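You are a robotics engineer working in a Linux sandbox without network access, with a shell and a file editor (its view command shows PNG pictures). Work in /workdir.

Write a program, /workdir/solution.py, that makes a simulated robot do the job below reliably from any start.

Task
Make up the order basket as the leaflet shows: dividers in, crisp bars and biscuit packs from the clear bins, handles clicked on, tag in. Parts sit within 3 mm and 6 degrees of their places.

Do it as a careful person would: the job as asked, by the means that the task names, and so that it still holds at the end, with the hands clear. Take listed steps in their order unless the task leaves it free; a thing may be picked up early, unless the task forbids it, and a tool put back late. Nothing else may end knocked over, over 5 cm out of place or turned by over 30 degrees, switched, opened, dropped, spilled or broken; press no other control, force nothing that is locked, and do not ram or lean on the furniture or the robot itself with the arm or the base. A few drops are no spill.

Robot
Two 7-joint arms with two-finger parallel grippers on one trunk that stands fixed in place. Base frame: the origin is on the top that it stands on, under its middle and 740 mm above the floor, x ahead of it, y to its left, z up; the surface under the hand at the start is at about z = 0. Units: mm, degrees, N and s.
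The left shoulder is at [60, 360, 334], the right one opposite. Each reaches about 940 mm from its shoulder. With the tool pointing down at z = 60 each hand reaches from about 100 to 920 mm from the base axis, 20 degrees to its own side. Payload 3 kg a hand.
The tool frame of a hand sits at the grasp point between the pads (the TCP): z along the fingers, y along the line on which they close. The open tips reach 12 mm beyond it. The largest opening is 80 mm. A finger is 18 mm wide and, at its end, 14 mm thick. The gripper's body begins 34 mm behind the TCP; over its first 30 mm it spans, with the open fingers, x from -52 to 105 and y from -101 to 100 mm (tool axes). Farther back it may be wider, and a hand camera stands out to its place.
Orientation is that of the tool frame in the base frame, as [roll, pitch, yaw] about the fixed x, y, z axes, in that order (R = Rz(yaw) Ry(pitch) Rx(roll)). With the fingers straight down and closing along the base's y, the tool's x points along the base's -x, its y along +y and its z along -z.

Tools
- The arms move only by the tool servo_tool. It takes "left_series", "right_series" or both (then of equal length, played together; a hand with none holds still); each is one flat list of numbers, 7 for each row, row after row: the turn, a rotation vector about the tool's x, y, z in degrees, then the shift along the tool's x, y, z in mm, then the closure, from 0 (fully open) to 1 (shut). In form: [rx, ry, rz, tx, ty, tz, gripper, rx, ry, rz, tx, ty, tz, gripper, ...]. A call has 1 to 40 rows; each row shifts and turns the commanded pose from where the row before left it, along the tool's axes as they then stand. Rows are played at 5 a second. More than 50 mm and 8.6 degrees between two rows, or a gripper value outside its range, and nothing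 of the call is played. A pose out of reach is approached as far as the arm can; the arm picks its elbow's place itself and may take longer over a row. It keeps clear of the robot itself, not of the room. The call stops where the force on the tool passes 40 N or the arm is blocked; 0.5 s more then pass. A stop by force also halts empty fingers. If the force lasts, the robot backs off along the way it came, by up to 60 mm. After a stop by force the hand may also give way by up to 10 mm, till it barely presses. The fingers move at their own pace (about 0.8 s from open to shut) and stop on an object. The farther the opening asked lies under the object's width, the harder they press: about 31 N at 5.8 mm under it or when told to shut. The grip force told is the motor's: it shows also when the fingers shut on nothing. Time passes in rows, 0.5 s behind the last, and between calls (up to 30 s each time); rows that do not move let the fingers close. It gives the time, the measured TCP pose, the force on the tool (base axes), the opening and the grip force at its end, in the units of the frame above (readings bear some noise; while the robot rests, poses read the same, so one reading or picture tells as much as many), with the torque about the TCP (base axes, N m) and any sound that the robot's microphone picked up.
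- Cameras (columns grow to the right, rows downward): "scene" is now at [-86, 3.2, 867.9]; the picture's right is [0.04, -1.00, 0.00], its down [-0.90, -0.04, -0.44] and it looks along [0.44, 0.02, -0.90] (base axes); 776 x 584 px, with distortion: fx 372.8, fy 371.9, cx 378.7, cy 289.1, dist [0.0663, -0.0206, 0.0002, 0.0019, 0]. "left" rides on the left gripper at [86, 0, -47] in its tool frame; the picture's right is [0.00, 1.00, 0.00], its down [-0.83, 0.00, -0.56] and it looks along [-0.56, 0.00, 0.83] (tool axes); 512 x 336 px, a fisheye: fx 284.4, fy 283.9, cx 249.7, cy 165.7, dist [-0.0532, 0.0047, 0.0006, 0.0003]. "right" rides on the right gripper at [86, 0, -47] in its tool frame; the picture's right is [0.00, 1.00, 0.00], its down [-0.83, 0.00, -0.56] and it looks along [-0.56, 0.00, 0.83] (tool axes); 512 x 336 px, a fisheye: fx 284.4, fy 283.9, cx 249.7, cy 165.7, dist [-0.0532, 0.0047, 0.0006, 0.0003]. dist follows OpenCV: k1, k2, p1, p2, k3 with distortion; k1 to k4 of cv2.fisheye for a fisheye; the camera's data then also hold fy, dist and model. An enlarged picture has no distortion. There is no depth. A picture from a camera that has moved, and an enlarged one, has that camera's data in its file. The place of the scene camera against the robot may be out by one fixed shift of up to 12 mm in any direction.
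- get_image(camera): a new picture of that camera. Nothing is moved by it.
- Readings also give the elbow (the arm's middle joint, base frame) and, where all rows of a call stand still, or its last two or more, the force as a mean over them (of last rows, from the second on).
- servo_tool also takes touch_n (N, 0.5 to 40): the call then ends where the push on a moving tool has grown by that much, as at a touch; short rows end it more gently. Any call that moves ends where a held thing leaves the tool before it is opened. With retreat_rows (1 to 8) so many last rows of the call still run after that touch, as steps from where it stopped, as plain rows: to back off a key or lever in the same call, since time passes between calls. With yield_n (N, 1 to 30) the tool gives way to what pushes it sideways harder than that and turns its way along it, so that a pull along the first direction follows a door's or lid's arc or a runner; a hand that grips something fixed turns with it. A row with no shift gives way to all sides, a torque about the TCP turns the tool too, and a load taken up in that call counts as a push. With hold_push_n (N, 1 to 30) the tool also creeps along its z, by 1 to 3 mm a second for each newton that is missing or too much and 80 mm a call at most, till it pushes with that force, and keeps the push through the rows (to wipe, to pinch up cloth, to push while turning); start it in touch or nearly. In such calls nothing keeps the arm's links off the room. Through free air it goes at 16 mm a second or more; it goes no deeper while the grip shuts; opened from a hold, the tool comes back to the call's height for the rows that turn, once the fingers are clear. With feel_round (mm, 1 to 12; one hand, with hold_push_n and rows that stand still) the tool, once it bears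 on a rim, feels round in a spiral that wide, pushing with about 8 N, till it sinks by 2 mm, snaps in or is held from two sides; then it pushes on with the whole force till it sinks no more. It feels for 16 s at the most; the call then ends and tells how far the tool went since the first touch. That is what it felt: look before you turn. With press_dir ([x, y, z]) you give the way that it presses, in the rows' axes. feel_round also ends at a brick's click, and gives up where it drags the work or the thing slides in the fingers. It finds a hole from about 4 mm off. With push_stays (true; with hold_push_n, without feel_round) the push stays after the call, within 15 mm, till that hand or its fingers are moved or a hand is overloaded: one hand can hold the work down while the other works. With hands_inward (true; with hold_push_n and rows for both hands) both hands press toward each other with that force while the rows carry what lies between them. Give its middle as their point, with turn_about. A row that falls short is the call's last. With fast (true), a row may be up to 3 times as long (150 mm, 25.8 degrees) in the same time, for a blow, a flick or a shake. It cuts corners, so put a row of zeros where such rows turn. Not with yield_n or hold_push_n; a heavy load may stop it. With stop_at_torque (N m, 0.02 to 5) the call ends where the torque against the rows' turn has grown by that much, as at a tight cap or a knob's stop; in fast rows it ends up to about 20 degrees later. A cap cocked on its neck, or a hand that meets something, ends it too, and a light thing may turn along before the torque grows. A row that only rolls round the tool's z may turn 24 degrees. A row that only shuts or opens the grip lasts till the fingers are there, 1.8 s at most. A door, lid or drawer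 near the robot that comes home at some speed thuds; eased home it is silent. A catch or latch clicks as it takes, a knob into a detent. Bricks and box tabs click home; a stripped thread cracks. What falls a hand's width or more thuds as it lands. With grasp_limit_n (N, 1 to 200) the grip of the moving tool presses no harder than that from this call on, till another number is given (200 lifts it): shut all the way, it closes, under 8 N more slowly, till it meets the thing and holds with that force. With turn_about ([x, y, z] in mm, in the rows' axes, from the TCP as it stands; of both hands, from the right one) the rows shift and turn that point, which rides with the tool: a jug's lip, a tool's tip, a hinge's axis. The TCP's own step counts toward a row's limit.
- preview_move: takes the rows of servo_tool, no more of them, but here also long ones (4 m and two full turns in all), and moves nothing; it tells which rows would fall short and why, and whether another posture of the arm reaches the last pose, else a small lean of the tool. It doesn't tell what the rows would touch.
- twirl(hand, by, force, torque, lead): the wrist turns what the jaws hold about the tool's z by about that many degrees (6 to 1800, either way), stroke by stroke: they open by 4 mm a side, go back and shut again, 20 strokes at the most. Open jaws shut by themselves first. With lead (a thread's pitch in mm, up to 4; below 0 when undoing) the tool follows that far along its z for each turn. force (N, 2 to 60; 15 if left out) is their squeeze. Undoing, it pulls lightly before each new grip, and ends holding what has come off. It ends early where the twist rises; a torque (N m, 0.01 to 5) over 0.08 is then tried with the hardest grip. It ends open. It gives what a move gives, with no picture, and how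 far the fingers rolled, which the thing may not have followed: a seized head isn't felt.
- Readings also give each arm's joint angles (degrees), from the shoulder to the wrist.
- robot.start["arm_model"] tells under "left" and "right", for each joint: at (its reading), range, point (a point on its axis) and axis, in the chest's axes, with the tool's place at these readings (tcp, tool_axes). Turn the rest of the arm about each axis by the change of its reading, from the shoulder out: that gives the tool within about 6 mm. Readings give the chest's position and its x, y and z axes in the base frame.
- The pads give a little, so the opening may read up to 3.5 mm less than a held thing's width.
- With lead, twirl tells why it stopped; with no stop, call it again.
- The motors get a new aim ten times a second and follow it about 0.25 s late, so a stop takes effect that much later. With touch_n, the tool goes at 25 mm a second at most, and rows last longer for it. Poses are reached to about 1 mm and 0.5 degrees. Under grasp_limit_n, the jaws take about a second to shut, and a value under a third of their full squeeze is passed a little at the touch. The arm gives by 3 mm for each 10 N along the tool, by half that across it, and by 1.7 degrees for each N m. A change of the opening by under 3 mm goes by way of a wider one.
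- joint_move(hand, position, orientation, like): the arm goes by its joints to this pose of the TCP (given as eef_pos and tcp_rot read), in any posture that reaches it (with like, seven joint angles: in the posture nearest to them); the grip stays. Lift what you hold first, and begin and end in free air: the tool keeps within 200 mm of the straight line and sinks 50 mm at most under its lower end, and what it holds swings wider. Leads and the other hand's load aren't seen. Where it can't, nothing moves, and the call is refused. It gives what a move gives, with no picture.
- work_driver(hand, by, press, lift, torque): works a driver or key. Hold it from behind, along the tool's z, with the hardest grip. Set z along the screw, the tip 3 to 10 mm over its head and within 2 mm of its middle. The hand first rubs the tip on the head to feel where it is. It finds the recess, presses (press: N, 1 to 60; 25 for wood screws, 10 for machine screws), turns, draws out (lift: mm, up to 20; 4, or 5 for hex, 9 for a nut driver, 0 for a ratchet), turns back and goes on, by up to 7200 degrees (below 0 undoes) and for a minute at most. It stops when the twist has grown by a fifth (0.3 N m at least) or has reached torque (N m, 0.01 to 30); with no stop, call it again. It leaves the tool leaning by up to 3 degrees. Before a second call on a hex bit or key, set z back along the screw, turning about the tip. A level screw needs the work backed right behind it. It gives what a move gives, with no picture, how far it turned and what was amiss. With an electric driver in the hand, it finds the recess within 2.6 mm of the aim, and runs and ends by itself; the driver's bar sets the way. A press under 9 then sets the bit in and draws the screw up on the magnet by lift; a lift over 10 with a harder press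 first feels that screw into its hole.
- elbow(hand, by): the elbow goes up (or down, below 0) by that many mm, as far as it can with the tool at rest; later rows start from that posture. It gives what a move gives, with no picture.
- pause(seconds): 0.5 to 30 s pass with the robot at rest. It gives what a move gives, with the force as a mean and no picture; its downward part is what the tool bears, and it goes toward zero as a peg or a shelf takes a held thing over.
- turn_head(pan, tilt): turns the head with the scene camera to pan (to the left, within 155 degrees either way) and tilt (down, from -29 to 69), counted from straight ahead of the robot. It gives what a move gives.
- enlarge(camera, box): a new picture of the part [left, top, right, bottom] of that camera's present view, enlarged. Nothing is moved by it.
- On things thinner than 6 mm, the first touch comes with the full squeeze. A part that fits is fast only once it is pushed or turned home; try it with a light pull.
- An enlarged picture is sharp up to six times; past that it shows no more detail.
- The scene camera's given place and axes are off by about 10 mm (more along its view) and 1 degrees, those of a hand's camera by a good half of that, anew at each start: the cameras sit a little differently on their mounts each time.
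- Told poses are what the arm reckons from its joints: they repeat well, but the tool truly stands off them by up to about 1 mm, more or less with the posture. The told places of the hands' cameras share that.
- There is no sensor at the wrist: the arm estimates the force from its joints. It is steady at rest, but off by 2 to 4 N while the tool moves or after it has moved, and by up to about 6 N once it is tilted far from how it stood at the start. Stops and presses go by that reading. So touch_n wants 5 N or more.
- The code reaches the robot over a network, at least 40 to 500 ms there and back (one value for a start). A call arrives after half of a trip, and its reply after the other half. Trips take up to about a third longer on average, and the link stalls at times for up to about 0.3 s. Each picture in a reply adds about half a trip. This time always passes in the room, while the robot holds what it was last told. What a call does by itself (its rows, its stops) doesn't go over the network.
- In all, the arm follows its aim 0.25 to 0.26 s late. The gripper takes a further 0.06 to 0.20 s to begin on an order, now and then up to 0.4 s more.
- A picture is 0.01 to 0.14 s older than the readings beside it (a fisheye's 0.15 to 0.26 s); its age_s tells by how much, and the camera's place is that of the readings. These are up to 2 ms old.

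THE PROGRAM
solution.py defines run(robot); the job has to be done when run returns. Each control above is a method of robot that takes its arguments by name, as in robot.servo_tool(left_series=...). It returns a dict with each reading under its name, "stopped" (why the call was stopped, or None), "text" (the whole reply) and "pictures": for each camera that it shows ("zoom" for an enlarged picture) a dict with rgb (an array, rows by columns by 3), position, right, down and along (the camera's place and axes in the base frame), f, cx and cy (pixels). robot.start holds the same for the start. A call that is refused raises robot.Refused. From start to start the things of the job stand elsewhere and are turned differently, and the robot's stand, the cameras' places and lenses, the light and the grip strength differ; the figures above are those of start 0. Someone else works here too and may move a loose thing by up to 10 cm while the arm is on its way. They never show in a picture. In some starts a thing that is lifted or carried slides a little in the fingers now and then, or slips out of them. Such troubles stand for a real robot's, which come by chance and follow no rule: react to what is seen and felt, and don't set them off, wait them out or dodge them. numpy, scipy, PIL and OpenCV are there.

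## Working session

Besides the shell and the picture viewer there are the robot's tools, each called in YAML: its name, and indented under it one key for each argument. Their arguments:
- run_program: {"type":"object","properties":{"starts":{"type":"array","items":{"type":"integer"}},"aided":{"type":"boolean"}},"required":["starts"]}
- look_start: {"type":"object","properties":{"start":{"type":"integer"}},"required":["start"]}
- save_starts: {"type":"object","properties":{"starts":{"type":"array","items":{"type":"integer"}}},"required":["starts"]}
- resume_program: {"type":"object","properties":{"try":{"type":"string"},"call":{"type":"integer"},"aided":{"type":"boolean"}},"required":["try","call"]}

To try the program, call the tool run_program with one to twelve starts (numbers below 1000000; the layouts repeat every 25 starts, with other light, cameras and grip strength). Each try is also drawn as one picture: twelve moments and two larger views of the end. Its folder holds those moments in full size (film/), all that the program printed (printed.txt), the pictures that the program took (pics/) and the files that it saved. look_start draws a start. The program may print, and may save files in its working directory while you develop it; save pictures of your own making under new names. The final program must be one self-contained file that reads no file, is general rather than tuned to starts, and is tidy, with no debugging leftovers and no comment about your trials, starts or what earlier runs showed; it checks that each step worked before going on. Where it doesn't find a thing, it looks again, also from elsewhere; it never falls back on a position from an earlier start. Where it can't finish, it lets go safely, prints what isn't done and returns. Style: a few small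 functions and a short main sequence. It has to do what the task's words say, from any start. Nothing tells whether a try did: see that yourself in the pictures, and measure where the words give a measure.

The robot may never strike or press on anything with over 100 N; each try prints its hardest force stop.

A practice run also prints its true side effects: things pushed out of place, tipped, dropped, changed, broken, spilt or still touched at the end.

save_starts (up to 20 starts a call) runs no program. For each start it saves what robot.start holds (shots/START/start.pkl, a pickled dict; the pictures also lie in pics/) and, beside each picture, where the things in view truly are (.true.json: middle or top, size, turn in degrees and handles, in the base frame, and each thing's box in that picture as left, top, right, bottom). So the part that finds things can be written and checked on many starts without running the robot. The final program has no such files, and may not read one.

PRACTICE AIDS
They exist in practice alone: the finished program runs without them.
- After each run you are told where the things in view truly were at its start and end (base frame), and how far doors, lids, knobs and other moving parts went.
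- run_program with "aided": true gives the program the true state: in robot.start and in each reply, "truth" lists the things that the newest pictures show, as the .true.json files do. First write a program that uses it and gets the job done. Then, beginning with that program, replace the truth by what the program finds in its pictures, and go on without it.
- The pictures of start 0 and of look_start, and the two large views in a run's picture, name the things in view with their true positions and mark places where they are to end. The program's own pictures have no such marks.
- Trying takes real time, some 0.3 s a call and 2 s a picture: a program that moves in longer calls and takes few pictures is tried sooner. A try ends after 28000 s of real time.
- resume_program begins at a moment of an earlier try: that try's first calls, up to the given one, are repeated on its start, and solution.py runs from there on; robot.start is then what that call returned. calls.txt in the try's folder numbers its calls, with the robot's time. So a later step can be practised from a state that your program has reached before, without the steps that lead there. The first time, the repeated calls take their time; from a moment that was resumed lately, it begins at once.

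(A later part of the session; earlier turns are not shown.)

```bash
cd /workdir && cat src/6_job.py; cat devsrc/trace.py devsrc/spy.py tr.sh mk.sh
```

```text
# ------------------------------------------------------------------------------- what is known

SEARCH = ((0, 0), (0, 0), (2.2, 0), (-2.2, 0), (0, 2), (0, -2), (4.2, 0), (-4.2, 0))
PARTS = [kind for kind in LOOKS if kind not in ("basket", "leaflet", "pads")]


class Table:
    """The things that have been seen, and which of them are in their places."""

    def __init__(self):
        self.basket, self.leaflet = None, None
        self.loose, self.placed = [], {}

    def things(self):
        return [thing for thing in (self.basket, self.leaflet, *self.loose, *self.placed.values()) if thing]

    def covers(self, without=None):
        """What may hide a thing from a camera."""
        return FIXED + [b for thing in self.things() if thing is not without for b in thing.blocks()]

    def obstacles(self, without=None):
        """The things and the walls; the wall ahead is right behind the leaflet."""
        ahead = carry(self.leaflet.pose, np.array([[-210, 195, 0], [210, 195, 0]]))[:, 0].max() if self.leaflet else 700
        walls = [block(frame(ahead + 500), (500, 3000, 3000)), block(frame(0, 1520), (3000, 500, 3000))]
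        return walls + self.covers(without)[len(FIXED):]

    def place(self, step):
        return self.basket.pose @ ORDER[step][1]

    def set_basket(self, pose):
        for thing in self.placed.values():
            thing.pose = pose @ inv(self.basket.pose) @ thing.pose
        self.basket = Thing("basket", pose)

    def follow_basket(self, view, load=()):
        """Corrects the basket's pose by a view, and tells whether that showed it."""
        covers = FIXED + list(load) + [b for thing in self.placed.values() for b in thing.blocks()]
        seen = sight(view, self.basket, covers, (10, 10, 1, 5, 0.15, 0.15))
        if seen.support < 0.6:
            found = find([view], "basket", covers)
            seen = sight(view, found[0], covers, (10, 10, 1, 5, 0.15, 0.15)) if found else seen
        if seen.support >= 0.6 and seen.shown > 0.2:
            self.set_basket(upright(seen.pose @ frame(z=RIM), 0))
            return True

    def update(self, views, search=False):
        """Corrects the loose parts by the views; with search, or where one is gone, looks for more."""
        for thing in list(self.loose):
            now = weigh(views, thing, self.covers(thing))
            if now.votes > 0.04:
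                thing.pose, thing.votes = now.pose, thing.votes + now.votes
            elif now.votes < -0.06:
                self.loose.remove(thing)
                search = True
        for kind in PARTS if search else ():
            found = find(views, kind, self.covers())
            self.loose += [thing for thing in found if gap(thing.pose, self.basket.pose) < 850]

    def candidates(self, kind):
        """The surest loose parts of a kind, as many as are still needed."""
        needed = KINDS[kind].count - sum(thing.kind == kind for thing in self.placed.values())
        return sorted((thing for thing in self.loose if thing.kind == kind), key=lambda thing: -thing.votes)[:needed]

    def error(self, step):
        """How far a placed part is from its place, and how far it is turned from it."""
        pose, place = self.placed[step].pose, self.place(step)
        return gap(pose, place), norm(turn_between(pose, place))


# ------------------------------------------------------------------------------------ the job

class Job:
    def __init__(self, robot):
        self.arms = [Arm(robot, "right"), Arm(robot, "left")]
        self.workers, self.arm = list(self.arms), None
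        self.table = Table()
        self.failed_grasps = []

    def use(self, arm):
        """Parks the other arm, and gives what this one has to keep clear of."""
        other, self.arm = next(other for other in self.arms if other is not arm), arm
        blocks = self.table.obstacles() + ([] if self.table.leaflet else [floor_at(270)])
        other.park(blocks + arm.blocks())
        return blocks + other.blocks()

    def arm_costs(self):
        return {arm: 0.7 * (arm is not self.arm) for arm in self.workers}

    # -- looking round

    def get_ready(self):
        """Brings the hands up and away from the wall, finds the basket and measures the cameras on it."""
        for arm in self.arms:
            up = raised(arm.pose, max(350 - arm.pose[2, 3], 0))
            arm.go(up, frame(min(550 - up[0, 3], 0)) @ up)
        views = {arm: self.sweep(arm) for arm in self.arms[::-1]}
        found = find(sum(views.values(), []), "basket", FIXED, ROUGHLY) or find(self.comb(), "basket", FIXED, ROUGHLY)
        if not found:
            raise Trouble("the basket is not to be seen")
        self.table.basket = found[0]
        for arm in self.arms:
            views[arm] += self.measure_camera(arm)
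            for view in views[arm]:
                view.correct(arm.camera_fix)
        if not self.workers:
            raise Trouble("no camera could be measured")
        self.take_stock([view for arm in self.workers for view in views[arm]])

    def sweep(self, arm):
        views, blocks = [], self.use(arm)
        for posture in LOOKOUTS if arm.side == "right" else LOOKOUTS[:-1]:
            arm.travel(posture, blocks)
            views.append(arm.look())
        return views

    def comb(self, turn=0):
        """Closer views of the whole table."""
        views, middle = [], self.table.basket.pose[1, 3] if self.table.basket else -200
        for y, x in product(middle + np.arange(-520, 530, 260), (100, 350, 580)):
            arm = min(self.workers, key=lambda arm: abs(arm.linkage.points[0, 1] - y))
            views.append(self.view_of(arm, (x, y, 0), turn, 440))
        return [view for view in views if view]

    def view_of(self, arm, point, turn, distance):
        try:
            return arm.look_at(np.array(point), turn, distance, self.use(arm))
        except Trouble:
            return None

    def measure_camera(self, arm):
        """Calibrates an arm's camera on the basket; an arm that gets no good views of it does no work."""
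        views, basket = [], self.table.basket.pose
        for turn, along in ((0, -100), (-90, 0), (0, 100), (90, 0), (45, 0), (-45, 0)):
            point = (basket @ frame(along, 0, RIM))[:3, 3]
            if norm(basket[:2, 3] - arm.linkage.points[0, :2]) < 700:
                views += filter(None, [self.view_of(arm, point, turn, 360)])
            fix = calibrate(views, basket) if len(views) >= 4 else None
            if fix is not None:
                arm.camera_fix = fix
                return views
        self.workers.remove(arm)
        return []

    def take_stock(self, views):
        table = self.table
        for basket in find(views, "basket", FIXED)[:1]:
            table.set_basket(basket.pose)
        table.leaflet = next(iter(find(views, "leaflet", FIXED + table.basket.blocks())), table.leaflet)
        table.update(views, search=True)

    # -- fetching

    def hover(self, arm, way, without=None):
        blocks = self.use(arm)
        found = arm.linkage.posture(between(way.poses, 2), self.table.obstacles(without), arm.joints)
        if not found:
            raise Trouble("the arm finds no posture")
        arm.travel(found[0], blocks, way.poses[-1])

    def choose(self, step):
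        """Plans how to fetch a part for this step; where none is known or in reach, looks round again."""
        table = self.table
        for turn in (0, 60, -60, None):
            things = table.candidates(ORDER[step][0])
            plan = things and plan_carry(self.arm_costs(), things, table.place(step), table.obstacles)
            if plan or turn is None:
                return plan
            self.take_stock(self.comb(turn))

    def look_before_pick(self, arm, thing):
        """Upright parts are looked at from the side, since their ends do not show from straight above."""
        above = arm.aim
        if KINDS[thing.kind].stands:
            arm.go(min((above @ frame(y=side) for side in (90, -90)), key=lambda pose: pose[0, 3]))
        view, votes = arm.look(), thing.votes
        if KINDS[thing.kind].stands:
            arm.go(above)
        self.table.update([view])
        if thing not in self.table.loose or thing.votes == votes:
            self.table.loose = [other for other in self.table.loose if other is not thing]
            self.table.update([view], search=True)
            raise Trouble("the %s is not where it was" % thing.kind)

    def reach_round(self, arm, low, clear, width):
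        """Lowers the open fingers round a part. Where a clear bin's wall stops one, it keeps closer to the part."""
        for side in (0, 1, -1):
            aside = frame(y=side * (arm.asked_opening - width) / 2)
            arm.go(clear @ aside, speed=40)
            if arm.move(low @ aside, speed=25, touch_n=7):
                return
            if arm.pose[2, 3] < low[2, 3] + 10:
                arm.grip(width + 2)
                arm.move(low @ aside, speed=15, touch_n=7)
                return
            arm.go(clear @ aside, speed=40)
        raise Trouble("something is in the way of the fingers")

    def pick(self, plan):
        arm, (thing, hold, flip, *_) = plan.arm, plan.grasp
        arm.grip(plan.way.opening)
        self.hover(arm, plan.way, thing)
        self.look_before_pick(arm, thing)
        way = way_to_pick(*plan.grasp, self.table.obstacles(thing))
        if not way:
            raise Trouble("there is no room for the hand")
        low, clear, top = way.poses
        arm.go(top, clear)
        self.reach_round(arm, low, clear, hold.width)
        arm.grip(0, grasp_limit_n=200 if KINDS[thing.kind].stands else 12)
        if not max(hold.width - 4, 1.5) < arm.opening < hold.width + 3:
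            arm.grip(way.opening)
            raise Trouble("the fingers missed the %s" % thing.kind)
        self.table.loose.remove(thing)
        arm.held, arm.hold = thing, hold
        arm.in_hand = inv(raised(frame(yaw=flip) @ hold.tool(), arm.pose[2, 3] - low[2, 3]))
        arm.go(raised(arm.aim, 35), speed=60)
        arm.go(top)

    # -- putting in

    def line_up(self, arm, step, turn):
        """The way to put the held part, by a fresh look at it and at the basket."""
        view, kind = arm.look(), arm.held.kind
        seen = sight(view, Thing(kind, view.tool @ arm.in_hand), [], (4, 0.3, 1, 0.2, 1, 0.2))
        if seen.support > 0.6 and not KINDS[kind].stands:
            arm.in_hand = inv(view.tool) @ seen.pose
        self.table.follow_basket(view, Thing(kind, arm.aim @ arm.in_hand).blocks())
        way = self.way_in(arm, step, turn)
        if not way:
            raise Trouble("there is no room for the hand")
        return way

    def way_in(self, arm, step, turn):
        hold = Hold(inv(arm.in_hand), 0, arm.hold.width, 0)
        return way_to_put(arm.held.kind, hold, self.table.place(step) @ frame(yaw=turn), self.table.obstacles())

    def put(self, arm, step):
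        kind, table = arm.held.kind, self.table
        ways = [(self.way_in(arm, step, turn), turn) for turn in ((0,) if kind == "tag" else (0, 180))]
        _, way, turn = best_way({arm: 0}, ways, table.obstacles())
        self.hover(arm, way)
        arm.go(*self.line_up(arm, step, turn).poses[:0:-1])
        for along, across in SEARCH:
            way = self.line_up(arm, step, turn)
            low, clear, top = way.poses
            if self.lower(arm, low, along, across):
                break
            arm.go(raised(arm.pose, clear[2, 3] - arm.pose[2, 3]), clear, speed=40)
        else:
            raise Trouble("the %s does not go in" % kind)
        arm.held = None
        table.placed[step] = Thing(kind, table.place(step))
        arm.grip(way.opening)
        arm.go(raised(arm.aim, clear[2, 3] - low[2, 3]), speed=60)
        arm.go(top)

    def lower(self, arm, low, along, across):
        """Lowers the held part to its place, a little aside of it; False if it stops on the way."""
        kind = arm.held.kind
        end = np.sign(arm.in_hand[0, 0]) * KINDS[kind].solids[0][1][0]

        def tool(out, height, tilt=0.0):
            """The tool's pose for the part's lower corner on the camera's side."""
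            corner = frame(end + np.sign(end) * out, across, height, pitch=np.sign(end) * tilt)
            return low @ arm.in_hand @ corner @ frame(-end) @ inv(arm.in_hand)

        if not KINDS[kind].stands:
            arm.go(raised(low, 12), speed=50, touch_n=8)
            arm.go(low, speed=20, touch_n=8)
            return True
        if kind == "divider":
            depth = RIM - FLOOR
            arm.go(tool(-6, depth + 3, 6), speed=50)
            if arm.move(tool(2.5, depth - 5.5, 6), tool(2.5, depth - 8), speed=12, touch_n=7):
                arm.move(tool(2, -6), speed=20, touch_n=8)
            return arm.pose[2, 3] < low[2, 3] + 15
        depth = SOCKET_TOP - RIM
        arm.go(tool(along, depth + 4), speed=40)
        arm.move(tool(along, -4), speed=8, touch_n=7)
        if kind == "handle" and arm.pose[2, 3] < low[2, 3] + depth - 4:
            arm.move(raised(arm.aim, -12), speed=10, touch_n=16)
        return arm.pose[2, 3] < low[2, 3] + depth / 2

    # -- checking

    def measure(self, view, step):
        """Corrects a placed part's pose by a view, and tells whether that showed it."""
        thing = self.table.placed[step]
        if KINDS[thing.kind].stands:
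            seen = sight(view, thing, self.table.covers(thing), (2, 2, 2, 2, 1, 1))
            seen = seen if seen.support > 0.55 and seen.shown > 0.3 else None
        else:
            seen = sight_near(view, thing, self.table.covers(thing), (8, 8, 0.5, 8, 0.3, 0.3),
                              [frame(9), frame(-9), frame(0, 7), frame(0, -7), frame(yaw=15), frame(yaw=-15)])
        if seen:
            thing.pose = seen.pose
        return bool(seen)

    def draw(self, step):
        """Draws a bar or pack to its place, with the shut fingertips on its top."""
        table, thing = self.table, self.table.placed[step]
        blocks = table.obstacles(thing)
        arm, way, tool = best_way(self.arm_costs(), ways_to_draw(thing, table.place(step), blocks), blocks)
        arm.grip(0, grasp_limit_n=200)
        self.hover(arm, way, thing)
        arm.go(way.poses[1])
        arm.move(raised(way.poses[0], 1), speed=25, touch_n=6)
        goal = table.place(step) @ tool
        arm.move(*[arm.aim] * 3, raised(goal, arm.aim[2, 3] - goal[2, 3]), speed=10, hold_push_n=6)
        thing.pose = table.place(step)
        arm.aim = arm.pose
        arm.move(raised(arm.aim, 25), speed=50)
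        arm.move(way.poses[2])

    def settle(self, step):
        """Checks the part and its neighbours, and draws those that lie askew to their places."""
        table = self.table
        for attempt in range(7):
            view = self.arm.look()
            table.follow_basket(view)
            others = (self.view_of(self.arm, table.place(step)[:3, 3], turn, 300) for turn in (0, 90, -90))
            if not any(view and self.measure(view, step) for view in chain([view], others)):
                raise Trouble("the %s is not in its place" % ORDER[step][0])
            if KINDS[ORDER[step][0]].stands:
                return
            shift, turn = table.error(step)
            if shift < 1.8 + attempt / 6 and turn < 3.5 + attempt / 3:
                return
            self.draw(step)

    def back_off(self):
        """Brings the working hand up; it keeps what it still holds."""
        arm = self.arm
        if arm.held and arm.opening < max(arm.hold.width - 6, 1.5):
            arm.held = None
        arm.move(raised(arm.pose, max(TRAVEL_HEIGHT + 80 * bool(arm.held) + 25 - arm.pose[2, 3], 1)), speed=100)

    def complete(self, step):
        for attempt in range(3):
            try:
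                if step not in self.table.placed:
                    if not self.arm.held:
                        plan = self.choose(step)
                        if not plan:
                            return False
                        self.pick(plan)
                    self.put(self.arm, step)
                self.settle(step)
                return True
            except Trouble as trouble:
                print("Step %d: %s" % (step + 1, trouble))
                self.back_off()


def run(robot):
    job, done = Job(robot), 0
    try:
        job.get_ready()
        while done < len(ORDER) and job.complete(done):
            done += 1
        job.arm.park(job.use(job.arm))
    except Trouble as trouble:
        print("Stopped:", trouble)
    print("Not done: " + ", ".join(kind for kind, _ in ORDER[done:]) if ORDER[done:] else "The basket is made up.")


# development tracing
def _truth(kind):
    return [(true_thing(t),t) for t in (SPY.truth or []) if true_thing(t) and true_thing(t).kind==kind]
def _err(kind,pose):
    h=max(m[2]+k[2] for m,k in KINDS[kind].solids)/2 if kind!='leaflet' else 0
    c=carry(pose,np.array([[0,0,h]]))[0]; T=_truth(kind)
    if not T: return 'no truth'
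    th,t=min(T,key=lambda a:norm(np.subtract(a[1]['centre'],c)))
    tc=np.array(t['centre']) if kind!='leaflet' else th.pose[:3,3]
    e=pose[:3,:3].T@(c-tc)
    return '(%.1f %.1f %.1f y%.1f t%d)'%(*e,(heading(pose)-heading(th.pose)+90)%180-90,t['tilt'])
def _wrap(cls,name,before=None,after=None):
    f=getattr(cls,name)
    def g(self,*a,**k):
        if before: before(self,*a,**k)
        r=f(self,*a,**k)
        if after: after(self,r,*a,**k)
        return r
    setattr(cls,name,g)
JOB=[None]
def _look(arm):
    import sys
    fr=sys._getframe(2); names=[]
    while fr and len(names)<3:
        if fr.f_code.co_name not in('g','<dictcomp>'): names.append(fr.f_code.co_name)
        fr=fr.f_back
    t=JOB[0].table; SPY.tag='<'.join(names)
    SPY.extra=dict(things=[(x.kind,x.pose.copy()) for x in t.things()],placed={k:v.pose.copy() for k,v in t.placed.items()},held=(arm.held.kind,arm.in_hand.copy()) if arm.held else None,aim=arm.aim.copy(),fix=arm.camera_fix.copy())
_wrap(Arm,'look',_look)
_wrap(Job,'__init__',after=lambda s,r,robot:JOB.__setitem__(0,s))
def _stock(s,r,views):
    say('stock',[a.side for a in s.workers],' '.join('%s(%.0f,%.0f)%.2f'%(t.kind[:3],*t.pose[:2,3],t.votes) for t in s.table.things()))
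_wrap(Job,'take_stock',after=_stock)
_wrap(Job,'measure_camera',after=lambda s,r,arm:say('camera',arm.side,len(r),arm.camera_fix[:3,3]))
_wrap(Job,'pick',lambda s,p:say('PICK',p.grasp[0].kind,p.grasp[0].pose[:2,3],p.arm.side,'cost',float(p.cost),'hold',float(p.grasp[1].grip[0,3]),p.grasp[1].pitch,p.grasp[1].width,p.grasp[2:]),lambda s,r,p:say('  picked',p.arm.opening))
_wrap(Job,'look_before_pick',after=lambda s,r,arm,t:say('  seen',_err(t.kind,t.pose)))
_sight=sight; LAST={}
def sight(view,thing,*a,**k):
    r=_sight(view,thing,*a,**k); LAST[thing.kind]='%.2f/%.2f/%.2f'%(r.shown,r.support,r.firmness); return r
_sn=sight_near
def sight_near(view,thing,*a,**k):
    r=_sn(view,thing,*a,**k)
    if r: LAST[thing.kind]='%.2f/%.2f/%.2f'%(r.shown,r.support,r.firmness)
    return r
def _lined(s,r,arm,step,turn):
    d=frame(yaw=0)@arm.hold.tool()@arm.in_hand
    say('  lined: held',LAST.get(arm.held.kind),_err(arm.held.kind,arm.aim@arm.in_hand),'slid',d[:3,3],'pitch %.1f'%np.degrees(np.arcsin(-d[2,0])),'basket',LAST.get('basket'),_err('basket',s.table.basket.pose),'fall %.0f'%((r.poses[0]@arm.in_hand)[2,3]-s.table.place(step)[2,3]))
_wrap(Job,'line_up',after=_lined)
_wrap(Job,'lower',after=lambda s,r,arm,low,a,b:KINDS[arm.held.kind].stands and say('  lowered',r,(a,b),arm.pose[:3,3]-low[:3,3],arm.force))
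def _meas(s,r,view,step):
    t=s.table.placed[step]; e=inv(s.table.place(step))@t.pose
    say('  measured',t.kind,r,LAST.get(t.kind),e[:3,3],'yaw %.1f'%heading(e),'vs truth',_err(t.kind,t.pose),'basket',LAST.get('basket'),_err('basket',s.table.basket.pose))
_wrap(Job,'measure',after=_meas)
_wrap(Job,'draw',lambda s,step:say('  draw',step))


import sys as _sys, io as _io, pickle as _pk, time as _time, traceback as _tb
class Spy:
    """development wrapper: counts calls, keeps truth and picture metadata"""
    def __init__(s, robot):
        s.r=robot; s.start=robot.start; s.Refused=robot.Refused; s.n=0; s.log=[]; s.truth=robot.start.get('truth'); s.tag=''; s.read=robot.start; s.extra={}
    def __getattr__(s,name):
        f=getattr(s.r,name)
        def call(**kw):
            s.n+=1
            try: r=f(**kw)
            except s.Refused as e:
                print('   REFUSED',name,{k:np.round(v,1).tolist() if isinstance(v,list) and len(v)<8 else '' for k,v in kw.items()},'from',s.read.get(kw.get('hand','')+'_joint angles'),str(e)[:200]); raise
            if 'hold_push_n' in kw and not getattr(s,'told',0): s.told=1; open('push.txt','w').write(r['text'])
            if 'clock' in r: s.read=r
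            if r.get('pictures'):
                s.truth=r.get('truth')
                for c,p in r['pictures'].items():
                    s.log.append(dict(n=s.n,name=c,cam=kw.get('camera'),tag=s.tag,pic={k:v for k,v in p.items() if k!='rgb'},truth=s.truth,read={k:v for k,v in s.read.items() if k not in('pictures','text','truth','arm_model')},extra=dict(s.extra)))
            odd={k:(v.split('; the comm')[0].replace('the force on the tool changed by as much as was asked','TOUCH') if isinstance(v,str) else v) for k,v in r.items() if not k.startswith(('left_','right_','chest','head','left joints allow','right joints allow','stops so far')) and k not in('text','pictures','truth','clock') and not k.startswith('stopped in') and v}
            if odd: print('   [%d %s t=%.0f] %s'%(s.n,name,s.read['clock'],str(odd)[:260]))
            return r
        return call
    def save(s): _pk.dump(s.log,open('log.pkl','wb'))
def say(*a):
    print('[%d t=%.0f]'%(SPY.n,SPY.read['clock']),*[np.round(x,1).tolist() if isinstance(x,(np.ndarray,float)) else x for x in a])
_run=run
def run(robot):
    global SPY
    SPY=Spy(robot); _out=_sys.stdout; _sys.stdout=_buf=_io.StringIO()
    try: _run(SPY)
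    except Exception: _tb.print_exc(); print(_tb.format_exc())
    finally:
        SPY.save(); say('end; cpu',_time.process_time()); _sys.stdout=_out
        open('trace.txt','w').write(_buf.getvalue()); print('\n'.join(l[:150] for l in _buf.getvalue().splitlines() if l.startswith(('Step','Stopped','Not done','The basket','Trace','  File')) or 'Error' in l)[-700:])
# usage: tr.sh run start [grep pattern]
cut -c1-200 /workdir/runs/$1_start$2/trace.txt | sed 's/the force on the tool changed by as much as was asked.*/TOUCH/; s/measured/meas/; s/vs truth/~/; s/lined: held/held/; s/basket/b/; s/, /,/g; s/ 0\.0 y/ y/g; s/ t0)/)/g' | grep -v "TOUCH'}$" | grep -E "${3:-.}"
cd /workdir; python3 build.py src/[0-9]_*.py truthlib.py devsrc/trace.py devsrc/spy.py && python3 -m pyflakes solution.py 2>/dev/null; python3 -c "exec(open('/workdir/solution.py').read())"
```

```bash
cd /workdir && ls runs | tail -12; ls runs/017_start7; sh tr.sh 017 7; echo ------; sh tr.sh 017 2
```

```text
013_start9
014_start16
015_start7
015_start9
016_start2
016_start3
016_start7
016_start9
017_start2
017_start3
017_start7
017_start9
calls.txt
film
film.png
log.pkl
pics
printed.txt
solution.py
trace.txt
[42 t=77] camera right 4 [4.6,4.2,-0.4]
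[57 t=103] camera left 4 [3.6,1.4,4.9]
[57 t=103] stock ['right','left'] bas(322,-34)0.00 lea(565,-52)0.25 han(450,-389)1.42 han(529,318)1.35 bar(338,238)2.22 bar(339,295)1.68 bar(341,351)1.20 bar(343,409)0.74 pea(602,-393)0.99 pea(324,-5
[57 t=103] PICK divider [499.9,77.9] left cost 0.3 hold 0.0 0 4 (180,0,0)
[63 t=144]   seen (-0.2 -0.8 y-0.0)
[69 t=153]   picked 3.5
[72 t=158]   held 0.63/0.65/0.62 (0.6 0.6 y0.1) slid [-0.0,-0.0,0.3] pitch -0.0 b 0.93/0.70/0.62 (0.2 0.2 y-0.1) fall 0
[74 t=160]   held 0.63/0.53/0.51 (0.9 -0.2 1.0 y-0.1) slid [-0.0,-0.0,0.3] pitch -0.0 b 0.65/0.76/0.73 (0.8 0.5 y-0.1) fall 0
[77 t=170]   lowered True (0,0) [-2.0,-0.3,0.1] [0.8,0.2,1.6]
[81 t=176]   meas divider True 0.98/0.81/0.79 [0.0,-0.7,0.1] yaw -0.0 ~ (0.0 -0.1 0.1 y0.4) b 0.94/0.69/0.60 (-0.4 -0.0 y0.4)
[81 t=176] PICK divider [469.1,-193.4] left cost 0.3 hold 0.0 0 4 (180,0,0)
[87 t=185]   seen (0.2 -1.2 y-0.2)
[93 t=195]   picked 3.5
[96 t=199]   held 0.62/0.57/0.49 (0.9 0.4 -0.0 y0.4) slid [-0.0,0.0,0.1] pitch -0.0 b 0.93/0.79/0.76 (-0.6 0.5 y0.4) fall 0
[98 t=201]   held 0.64/0.51/0.49 (1.4 0.6 y0.4) slid [-0.0,0.0,0.1] pitch -0.0 b 0.72/0.84/0.82 (-1.0 0.6 y0.3) fall 0
[101 t=212]   lowered True (0,0) [-2.4,-0.8,-0.3] [0.3,0.8,2.5]
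[105 t=217]   meas divider True 0.98/0.85/0.78 [-0.2,-1.0,-0.3] yaw 0.2 ~ (-0.0 0.2 -0.3 y0.1) b 0.93/0.72/0.67 (-0.7 -0.1 y-0.1)
[105 t=217] PICK bar [343.0,409.2] left cost 6.5 hold -33.0 0 30 (0,0,0)
[110 t=224]   seen (0.3 -0.2 -2.0 y0.1)
[116 t=236]   picked 29.8
[119 t=242]   held 0.84/0.89/0.66 (-0.7 1.0 -0.3 y0.7) slid [0.2,0.1,1.8] pitch 0.4 b 0.55/0.79/0.75 (-1.0 -0.3 y-0.7) fall 47
[121 t=244]   held 0.85/0.84/0.56 (-0.6 0.3 -1.0 y0.2) slid [0.3,0.1,1.8] pitch 0.3 b 0.27/0.95/0.94 (2.7 1.6 y-0.4) fall 47
[127 t=252]   meas bar False 0.74/0.26/0.13 [-0.0,0.0,0.0] yaw 0.0 ~ (-3.2 -5.8 -1.0 y63.0 t90) b 0.65/0.71/0.61 (-0.9 -0.1 y-0.0)
[130 t=257]   meas bar False 0.76/0.09/0.00 [-0.0,0.0,0.0] yaw 0.0 ~ (-3.2 -5.8 -1.0 y63.0 t90) b 0.65/0.71/0.61 (-0.9 -0.1 y-0.0)
[133 t=261]   meas bar False 0.89/0.10/0.00 [-0.0,0.0,0.0] yaw 0.0 ~ (-3.2 -5.8 -1.0 y63.0 t90) b 0.65/0.71/0.61 (-0.9 -0.1 y-0.0)
[136 t=267]   meas bar False 0.86/0.17/0.12 [-0.0,0.0,0.0] yaw 0.0 ~ (-3.2 -5.8 -1.0 y63.0 t90) b 0.65/0.71/0.61 (-0.9 -0.1 y-0.0)
Step 3: the bar is not in its place
[138 t=268]   meas bar False 0.82/0.16/0.12 [-0.0,0.0,0.0] yaw 0.0 ~ (-2.7 -6.0 -1.0 y62.8 t90) b 0.82/0.88/0.79 (-0.7 0.2 y-0.2)
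[141 t=272]   meas bar False 0.74/0.10/0.01 [-0.0,0.0,0.0] yaw 0.0 ~ (-2.7 -6.0 -1.0 y62.8 t90) b 0.82/0.88/0.79 (-0.7 0.2 y-0.2)
[144 t=276]   meas bar False 0.88/0.13/0.01 [-0.0,0.0,0.0] yaw 0.0 ~ (-2.7 -6.0 -1.0 y62.8 t90) b 0.82/0.88/0.79 (-0.7 0.2 y-0.2)
[147 t=282]   meas bar False 0.87/0.18/0.13 [-0.0,0.0,0.0] yaw 0.0 ~ (-2.7 -6.0 -1.0 y62.8 t90) b 0.82/0.88/0.79 (-0.7 0.2 y-0.2)
Step 3: the bar is not in its place
[149 t=283]   meas bar False 0.86/0.16/0.11 [-0.0,0.0,0.0] yaw 0.0 ~ (-2.9 -6.7 -1.0 y62.8 t90) b 0.81/0.86/0.76 (-0.0 -0.0 y-0.2)
[152 t=287]   meas bar False 0.75/0.10/0.00 [-0.0,0.0,0.0] yaw 0.0 ~ (-2.9 -6.7 -1.0 y62.8 t90) b 0.81/0.86/0.76 (-0.0 -0.0 y-0.2)
[155 t=292]   meas bar False 0.88/0.09/0.00 [-0.0,0.0,0.0] yaw 0.0 ~ (-2.9 -6.7 -1.0 y62.8 t90) b 0.81/0.86/0.76 (-0.0 -0.0 y-0.2)
[158 t=297]   meas bar False 0.86/0.19/0.11 [-0.0,0.0,0.0] yaw 0.0 ~ (-2.9 -6.7 -1.0 y62.8 t90) b 0.81/0.86/0.76 (-0.0 -0.0 y-0.2)
Step 3: the bar is not in its place
Not done: bar,bar,bar,bar,milk,milk,peach,peach,handle,handle,tag
[163 t=307] end; cpu 69.1
------
[39 t=80] camera right 4 [4.4,4.8,8.5]
[51 t=104] camera left 4 [1.9,2.4,-9.5]
[51 t=104] stock ['right','left'] bas(320,-208)0.00 lea(577,-196)0.23 han(449,145)1.56 han(499,-558)1.19 bar(317,74)2.23 bar(113,64)1.77 bar(269,168)1.54 bar(618,131)0.91 pea(375,-658)0.81 pea(97,-54
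[51 t=104] PICK divider [483.0,-58.2] left cost 0.3 hold 0.0 0 4 (180,0,0)
[56 t=144]   seen (-0.0 -0.5 y0.5)
[62 t=154]   picked 3.7
[64 t=158]   held 0.86/0.96/0.90 (-0.3 0.6 y-0.3) slid [0.0,0.0,-0.1] pitch -0.0 b 0.99/0.68/0.57 (0.0 -0.4 y-0.1) fall 0
[66 t=160]   held 0.86/0.95/0.90 (-0.9 -0.2 -0.0 y-0.1) slid [0.0,0.0,-0.1] pitch -0.0 b 0.74/0.77/0.76 (0.3 -0.4 y-0.1) fall 0
[69 t=171]   lowered True (0,0) [-1.7,-0.7,0.1] [0.2,0.4,-1.9]
[73 t=176]   meas divider True 0.96/0.92/0.58 [-0.1,0.0,-0.2] yaw -0.5 ~ (-0.7 0.3 -0.2 y-0.1) b 0.98/0.69/0.59 (-0.4 -0.6 y0.4)
[73 t=176] PICK divider [522.6,-324.3] left cost 2.1 hold 0.0 15 4 (0,0,0)
[78 t=189]   seen (-0.0 -0.4 y0.4)
[84 t=200]   picked 3.7
[87 t=208]   held 0.67/0.91/0.86 (-0.0 0.3 y0.4) slid [-0.0,-0.0,-0.5] pitch 0.0 b 0.99/0.84/0.80 (-0.5 -0.2 y0.3) fall 0
[89 t=210]   held 0.67/0.91/0.89 (-0.7 0.4 -0.0 y0.3) slid [-0.0,-0.0,-0.5] pitch 0.0 b 0.69/0.85/0.80 (-1.4 -0.2 y0.4) fall 0
[92 t=221]   lowered True (0,0) [-1.7,-0.6,-0.1] [3.1,0.5,0.0]
[96 t=226]   meas divider True 1.00/0.85/0.49 [-0.4,-0.5,0.8] yaw 0.1 ~ (-1.7 0.0 0.8 y0.1) b 1.00/0.80/0.73 (0.0 -0.6 y-0.1)
[96 t=226] PICK bar [617.6,131.4] left cost 5.0 hold 33.0 0 30 (180,0,0)
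[99 t=233]   seen (-1.7 0.0 2.0 y-0.4)
[105 t=244]   picked 29.6
[107 t=249]   held 0.80/0.87/0.54 (-0.9 0.2 -2.0 y-0.0) slid [-1.4,0.0,-3.6] pitch 0.6 b 0.87/0.75/0.68 (0.6 -0.7 y-0.0) fall 42
[109 t=251]   held 0.84/0.79/0.54 (-0.4 -0.5 -2.4 y-0.0 t1) slid [-1.4,0.0,-3.9] pitch 0.8 b 0.51/0.87/0.85 (0.6 -0.6 y0.0) fall 41
[115 t=260]   meas bar True 0.94/0.95/0.94 [1.1,-0.5,0.0] yaw 0.1 ~ (0.5 0.7 y0.1) b 1.00/0.72/0.64 (-0.1 -0.7 y0.0)
[115 t=260] PICK bar [313.3,70.1] left cost 6.5 hold -33.0 0 30 (180,0,10)
[118 t=266]   seen (0.5 -1.2 -2.0 y0.2)
[124 t=278]   picked 31.1
[127 t=282]   held 0.92/0.90/0.83 (0.4 -1.7 -2.5 y-0.3 t8) slid [-0.1,0.6,-0.7] pitch 0.4 b 0.68/0.84/0.80 (-0.7 -0.7 y-0.1) fall 45
[129 t=284]   held 0.90/0.91/0.85 (1.3 -1.5 -2.1 y-0.4 t8) slid [-0.6,0.6,-0.7] pitch -0.1 b 0.46/0.86/0.77 (-1.0 0.1 y-0.3) fall 45
[135 t=293]   meas bar False 0.91/0.16/0.14 [-0.0,0.0,0.0] yaw 0.0 ~ (-1.0 -2.9 -1.0 y88.9 t90) b 0.82/0.77/0.72 (-0.2 -0.5 y-0.1)
[137 t=297]   meas bar False 0.94/0.16/0.09 [-0.0,0.0,0.0] yaw 0.0 ~ (-1.0 -2.9 -1.0 y88.9 t90) b 0.82/0.77/0.72 (-0.2 -0.5 y-0.1)
[139 t=300]   meas bar False 1.00/0.15/0.08 [-0.0,0.0,0.0] yaw 0.0 ~ (-1.0 -2.9 -1.0 y88.9 t90) b 0.82/0.77/0.72 (-0.2 -0.5 y-0.1)
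[141 t=305]   meas bar False 0.90/0.17/0.07 [-0.0,0.0,0.0] yaw 0.0 ~ (-1.0 -2.9 -1.0 y88.9 t90) b 0.82/0.77/0.72 (-0.2 -0.5 y-0.1)
Step 4: the bar is not in its place
[143 t=307]   meas bar True 0.92/0.43/0.38 [12.8,2.2,-0.2] yaw -0.1 ~ (11.8 -0.3 -1.2 y88.8 t90) b 0.91/0.89/0.77 (-0.4 -0.7 y-0.0)
[143 t=307]   draw 3
[151 t=321]   meas bar True 0.90/0.48/0.39 [5.7,0.7,-0.1] yaw -0.0 ~ (15.2 0.1 -1.1 y-89.1 t90) b 1.00/0.82/0.66 (-0.2 -0.3 y-0.1)
[151 t=321]   draw 3
[159 t=333]   meas bar True 0.90/0.47/0.39 [6.2,-0.8,-0.1] yaw 0.1 ~ (15.3 0.1 -1.1 y-87.2 t90) b 1.00/0.83/0.68 (-0.7 -0.6 y-0.3)
[159 t=333]   draw 3
[167 t=345]   meas bar True 0.90/0.49/0.39 [5.9,-1.0,-0.1] yaw 0.8 ~ (15.2 0.0 -1.1 y-86.8 t90) b 1.00/0.85/0.72 (0.0 -1.1 y0.4)
[167 t=345]   draw 3
[175 t=357]   meas bar True 0.90/0.49/0.39 [5.8,-1.5,-0.1] yaw 0.9 ~ (15.1 0.2 -1.1 y-86.1 t90) b 1.00/0.86/0.73 (-0.6 -0.8 y-0.0)
[175 t=357]   draw 3
[183 t=370]   meas bar True 0.90/0.49/0.39 [6.1,-2.1,-0.1] yaw 0.9 ~ (14.6 -0.1 -1.1 y-85.4 t90) b 1.00/0.83/0.67 (-0.8 -1.2 y-0.3)
[183 t=370]   draw 3
[191 t=386]   meas bar False 0.79/0.13/0.00 [0.0,0.0,0.0] yaw 0.0 ~ (9.5 2.4 -1.0 y-85.7 t90) b 0.79/0.76/0.71 (-1.0 0.2 y0.3)
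[193 t=389]   meas bar False 0.88/0.15/0.04 [0.0,0.0,0.0] yaw 0.0 ~ (9.5 2.4 -1.0 y-85.7 t90) b 0.79/0.76/0.71 (-1.0 0.2 y0.3)
[195 t=393]   meas bar False 0.93/0.20/0.12 [0.0,0.0,0.0] yaw 0.0 ~ (9.5 2.4 -1.0 y-85.7 t90) b 0.79/0.76/0.71 (-1.0 0.2 y0.3)
[197 t=398]   meas bar False 0.79/0.16/0.06 [0.0,0.0,0.0] yaw 0.0 ~ (9.5 2.4 -1.0 y-85.7 t90) b 0.79/0.76/0.71 (-1.0 0.2 y0.3)
Step 4: the bar is not in its place
[199 t=400]   meas bar False 0.82/0.13/0.00 [0.0,0.0,0.0] yaw 0.0 ~ (9.5 1.7 -1.0 y-85.6 t90) b 0.93/0.79/0.59 (-0.3 0.1 y0.4)
[201 t=404]   meas bar False 0.89/0.18/0.04 [0.0,0.0,0.0] yaw 0.0 ~ (9.5 1.7 -1.0 y-85.6 t90) b 0.93/0.79/0.59 (-0.3 0.1 y0.4)
[203 t=407]   meas bar False 0.94/0.21/0.08 [0.0,0.0,0.0] yaw 0.0 ~ (9.5 1.7 -1.0 y-85.6 t90) b 0.93/0.79/0.59 (-0.3 0.1 y0.4)
[205 t=412]   meas bar False 0.79/0.14/0.06 [0.0,0.0,0.0] yaw 0.0 ~ (9.5 1.7 -1.0 y-85.6 t90) b 0.93/0.79/0.59 (-0.3 0.1 y0.4)
Step 4: the bar is not in its place
Not done: bar,bar,bar,milk,milk,peach,peach,handle,handle,tag
[210 t=424] end; cpu 73.8
```

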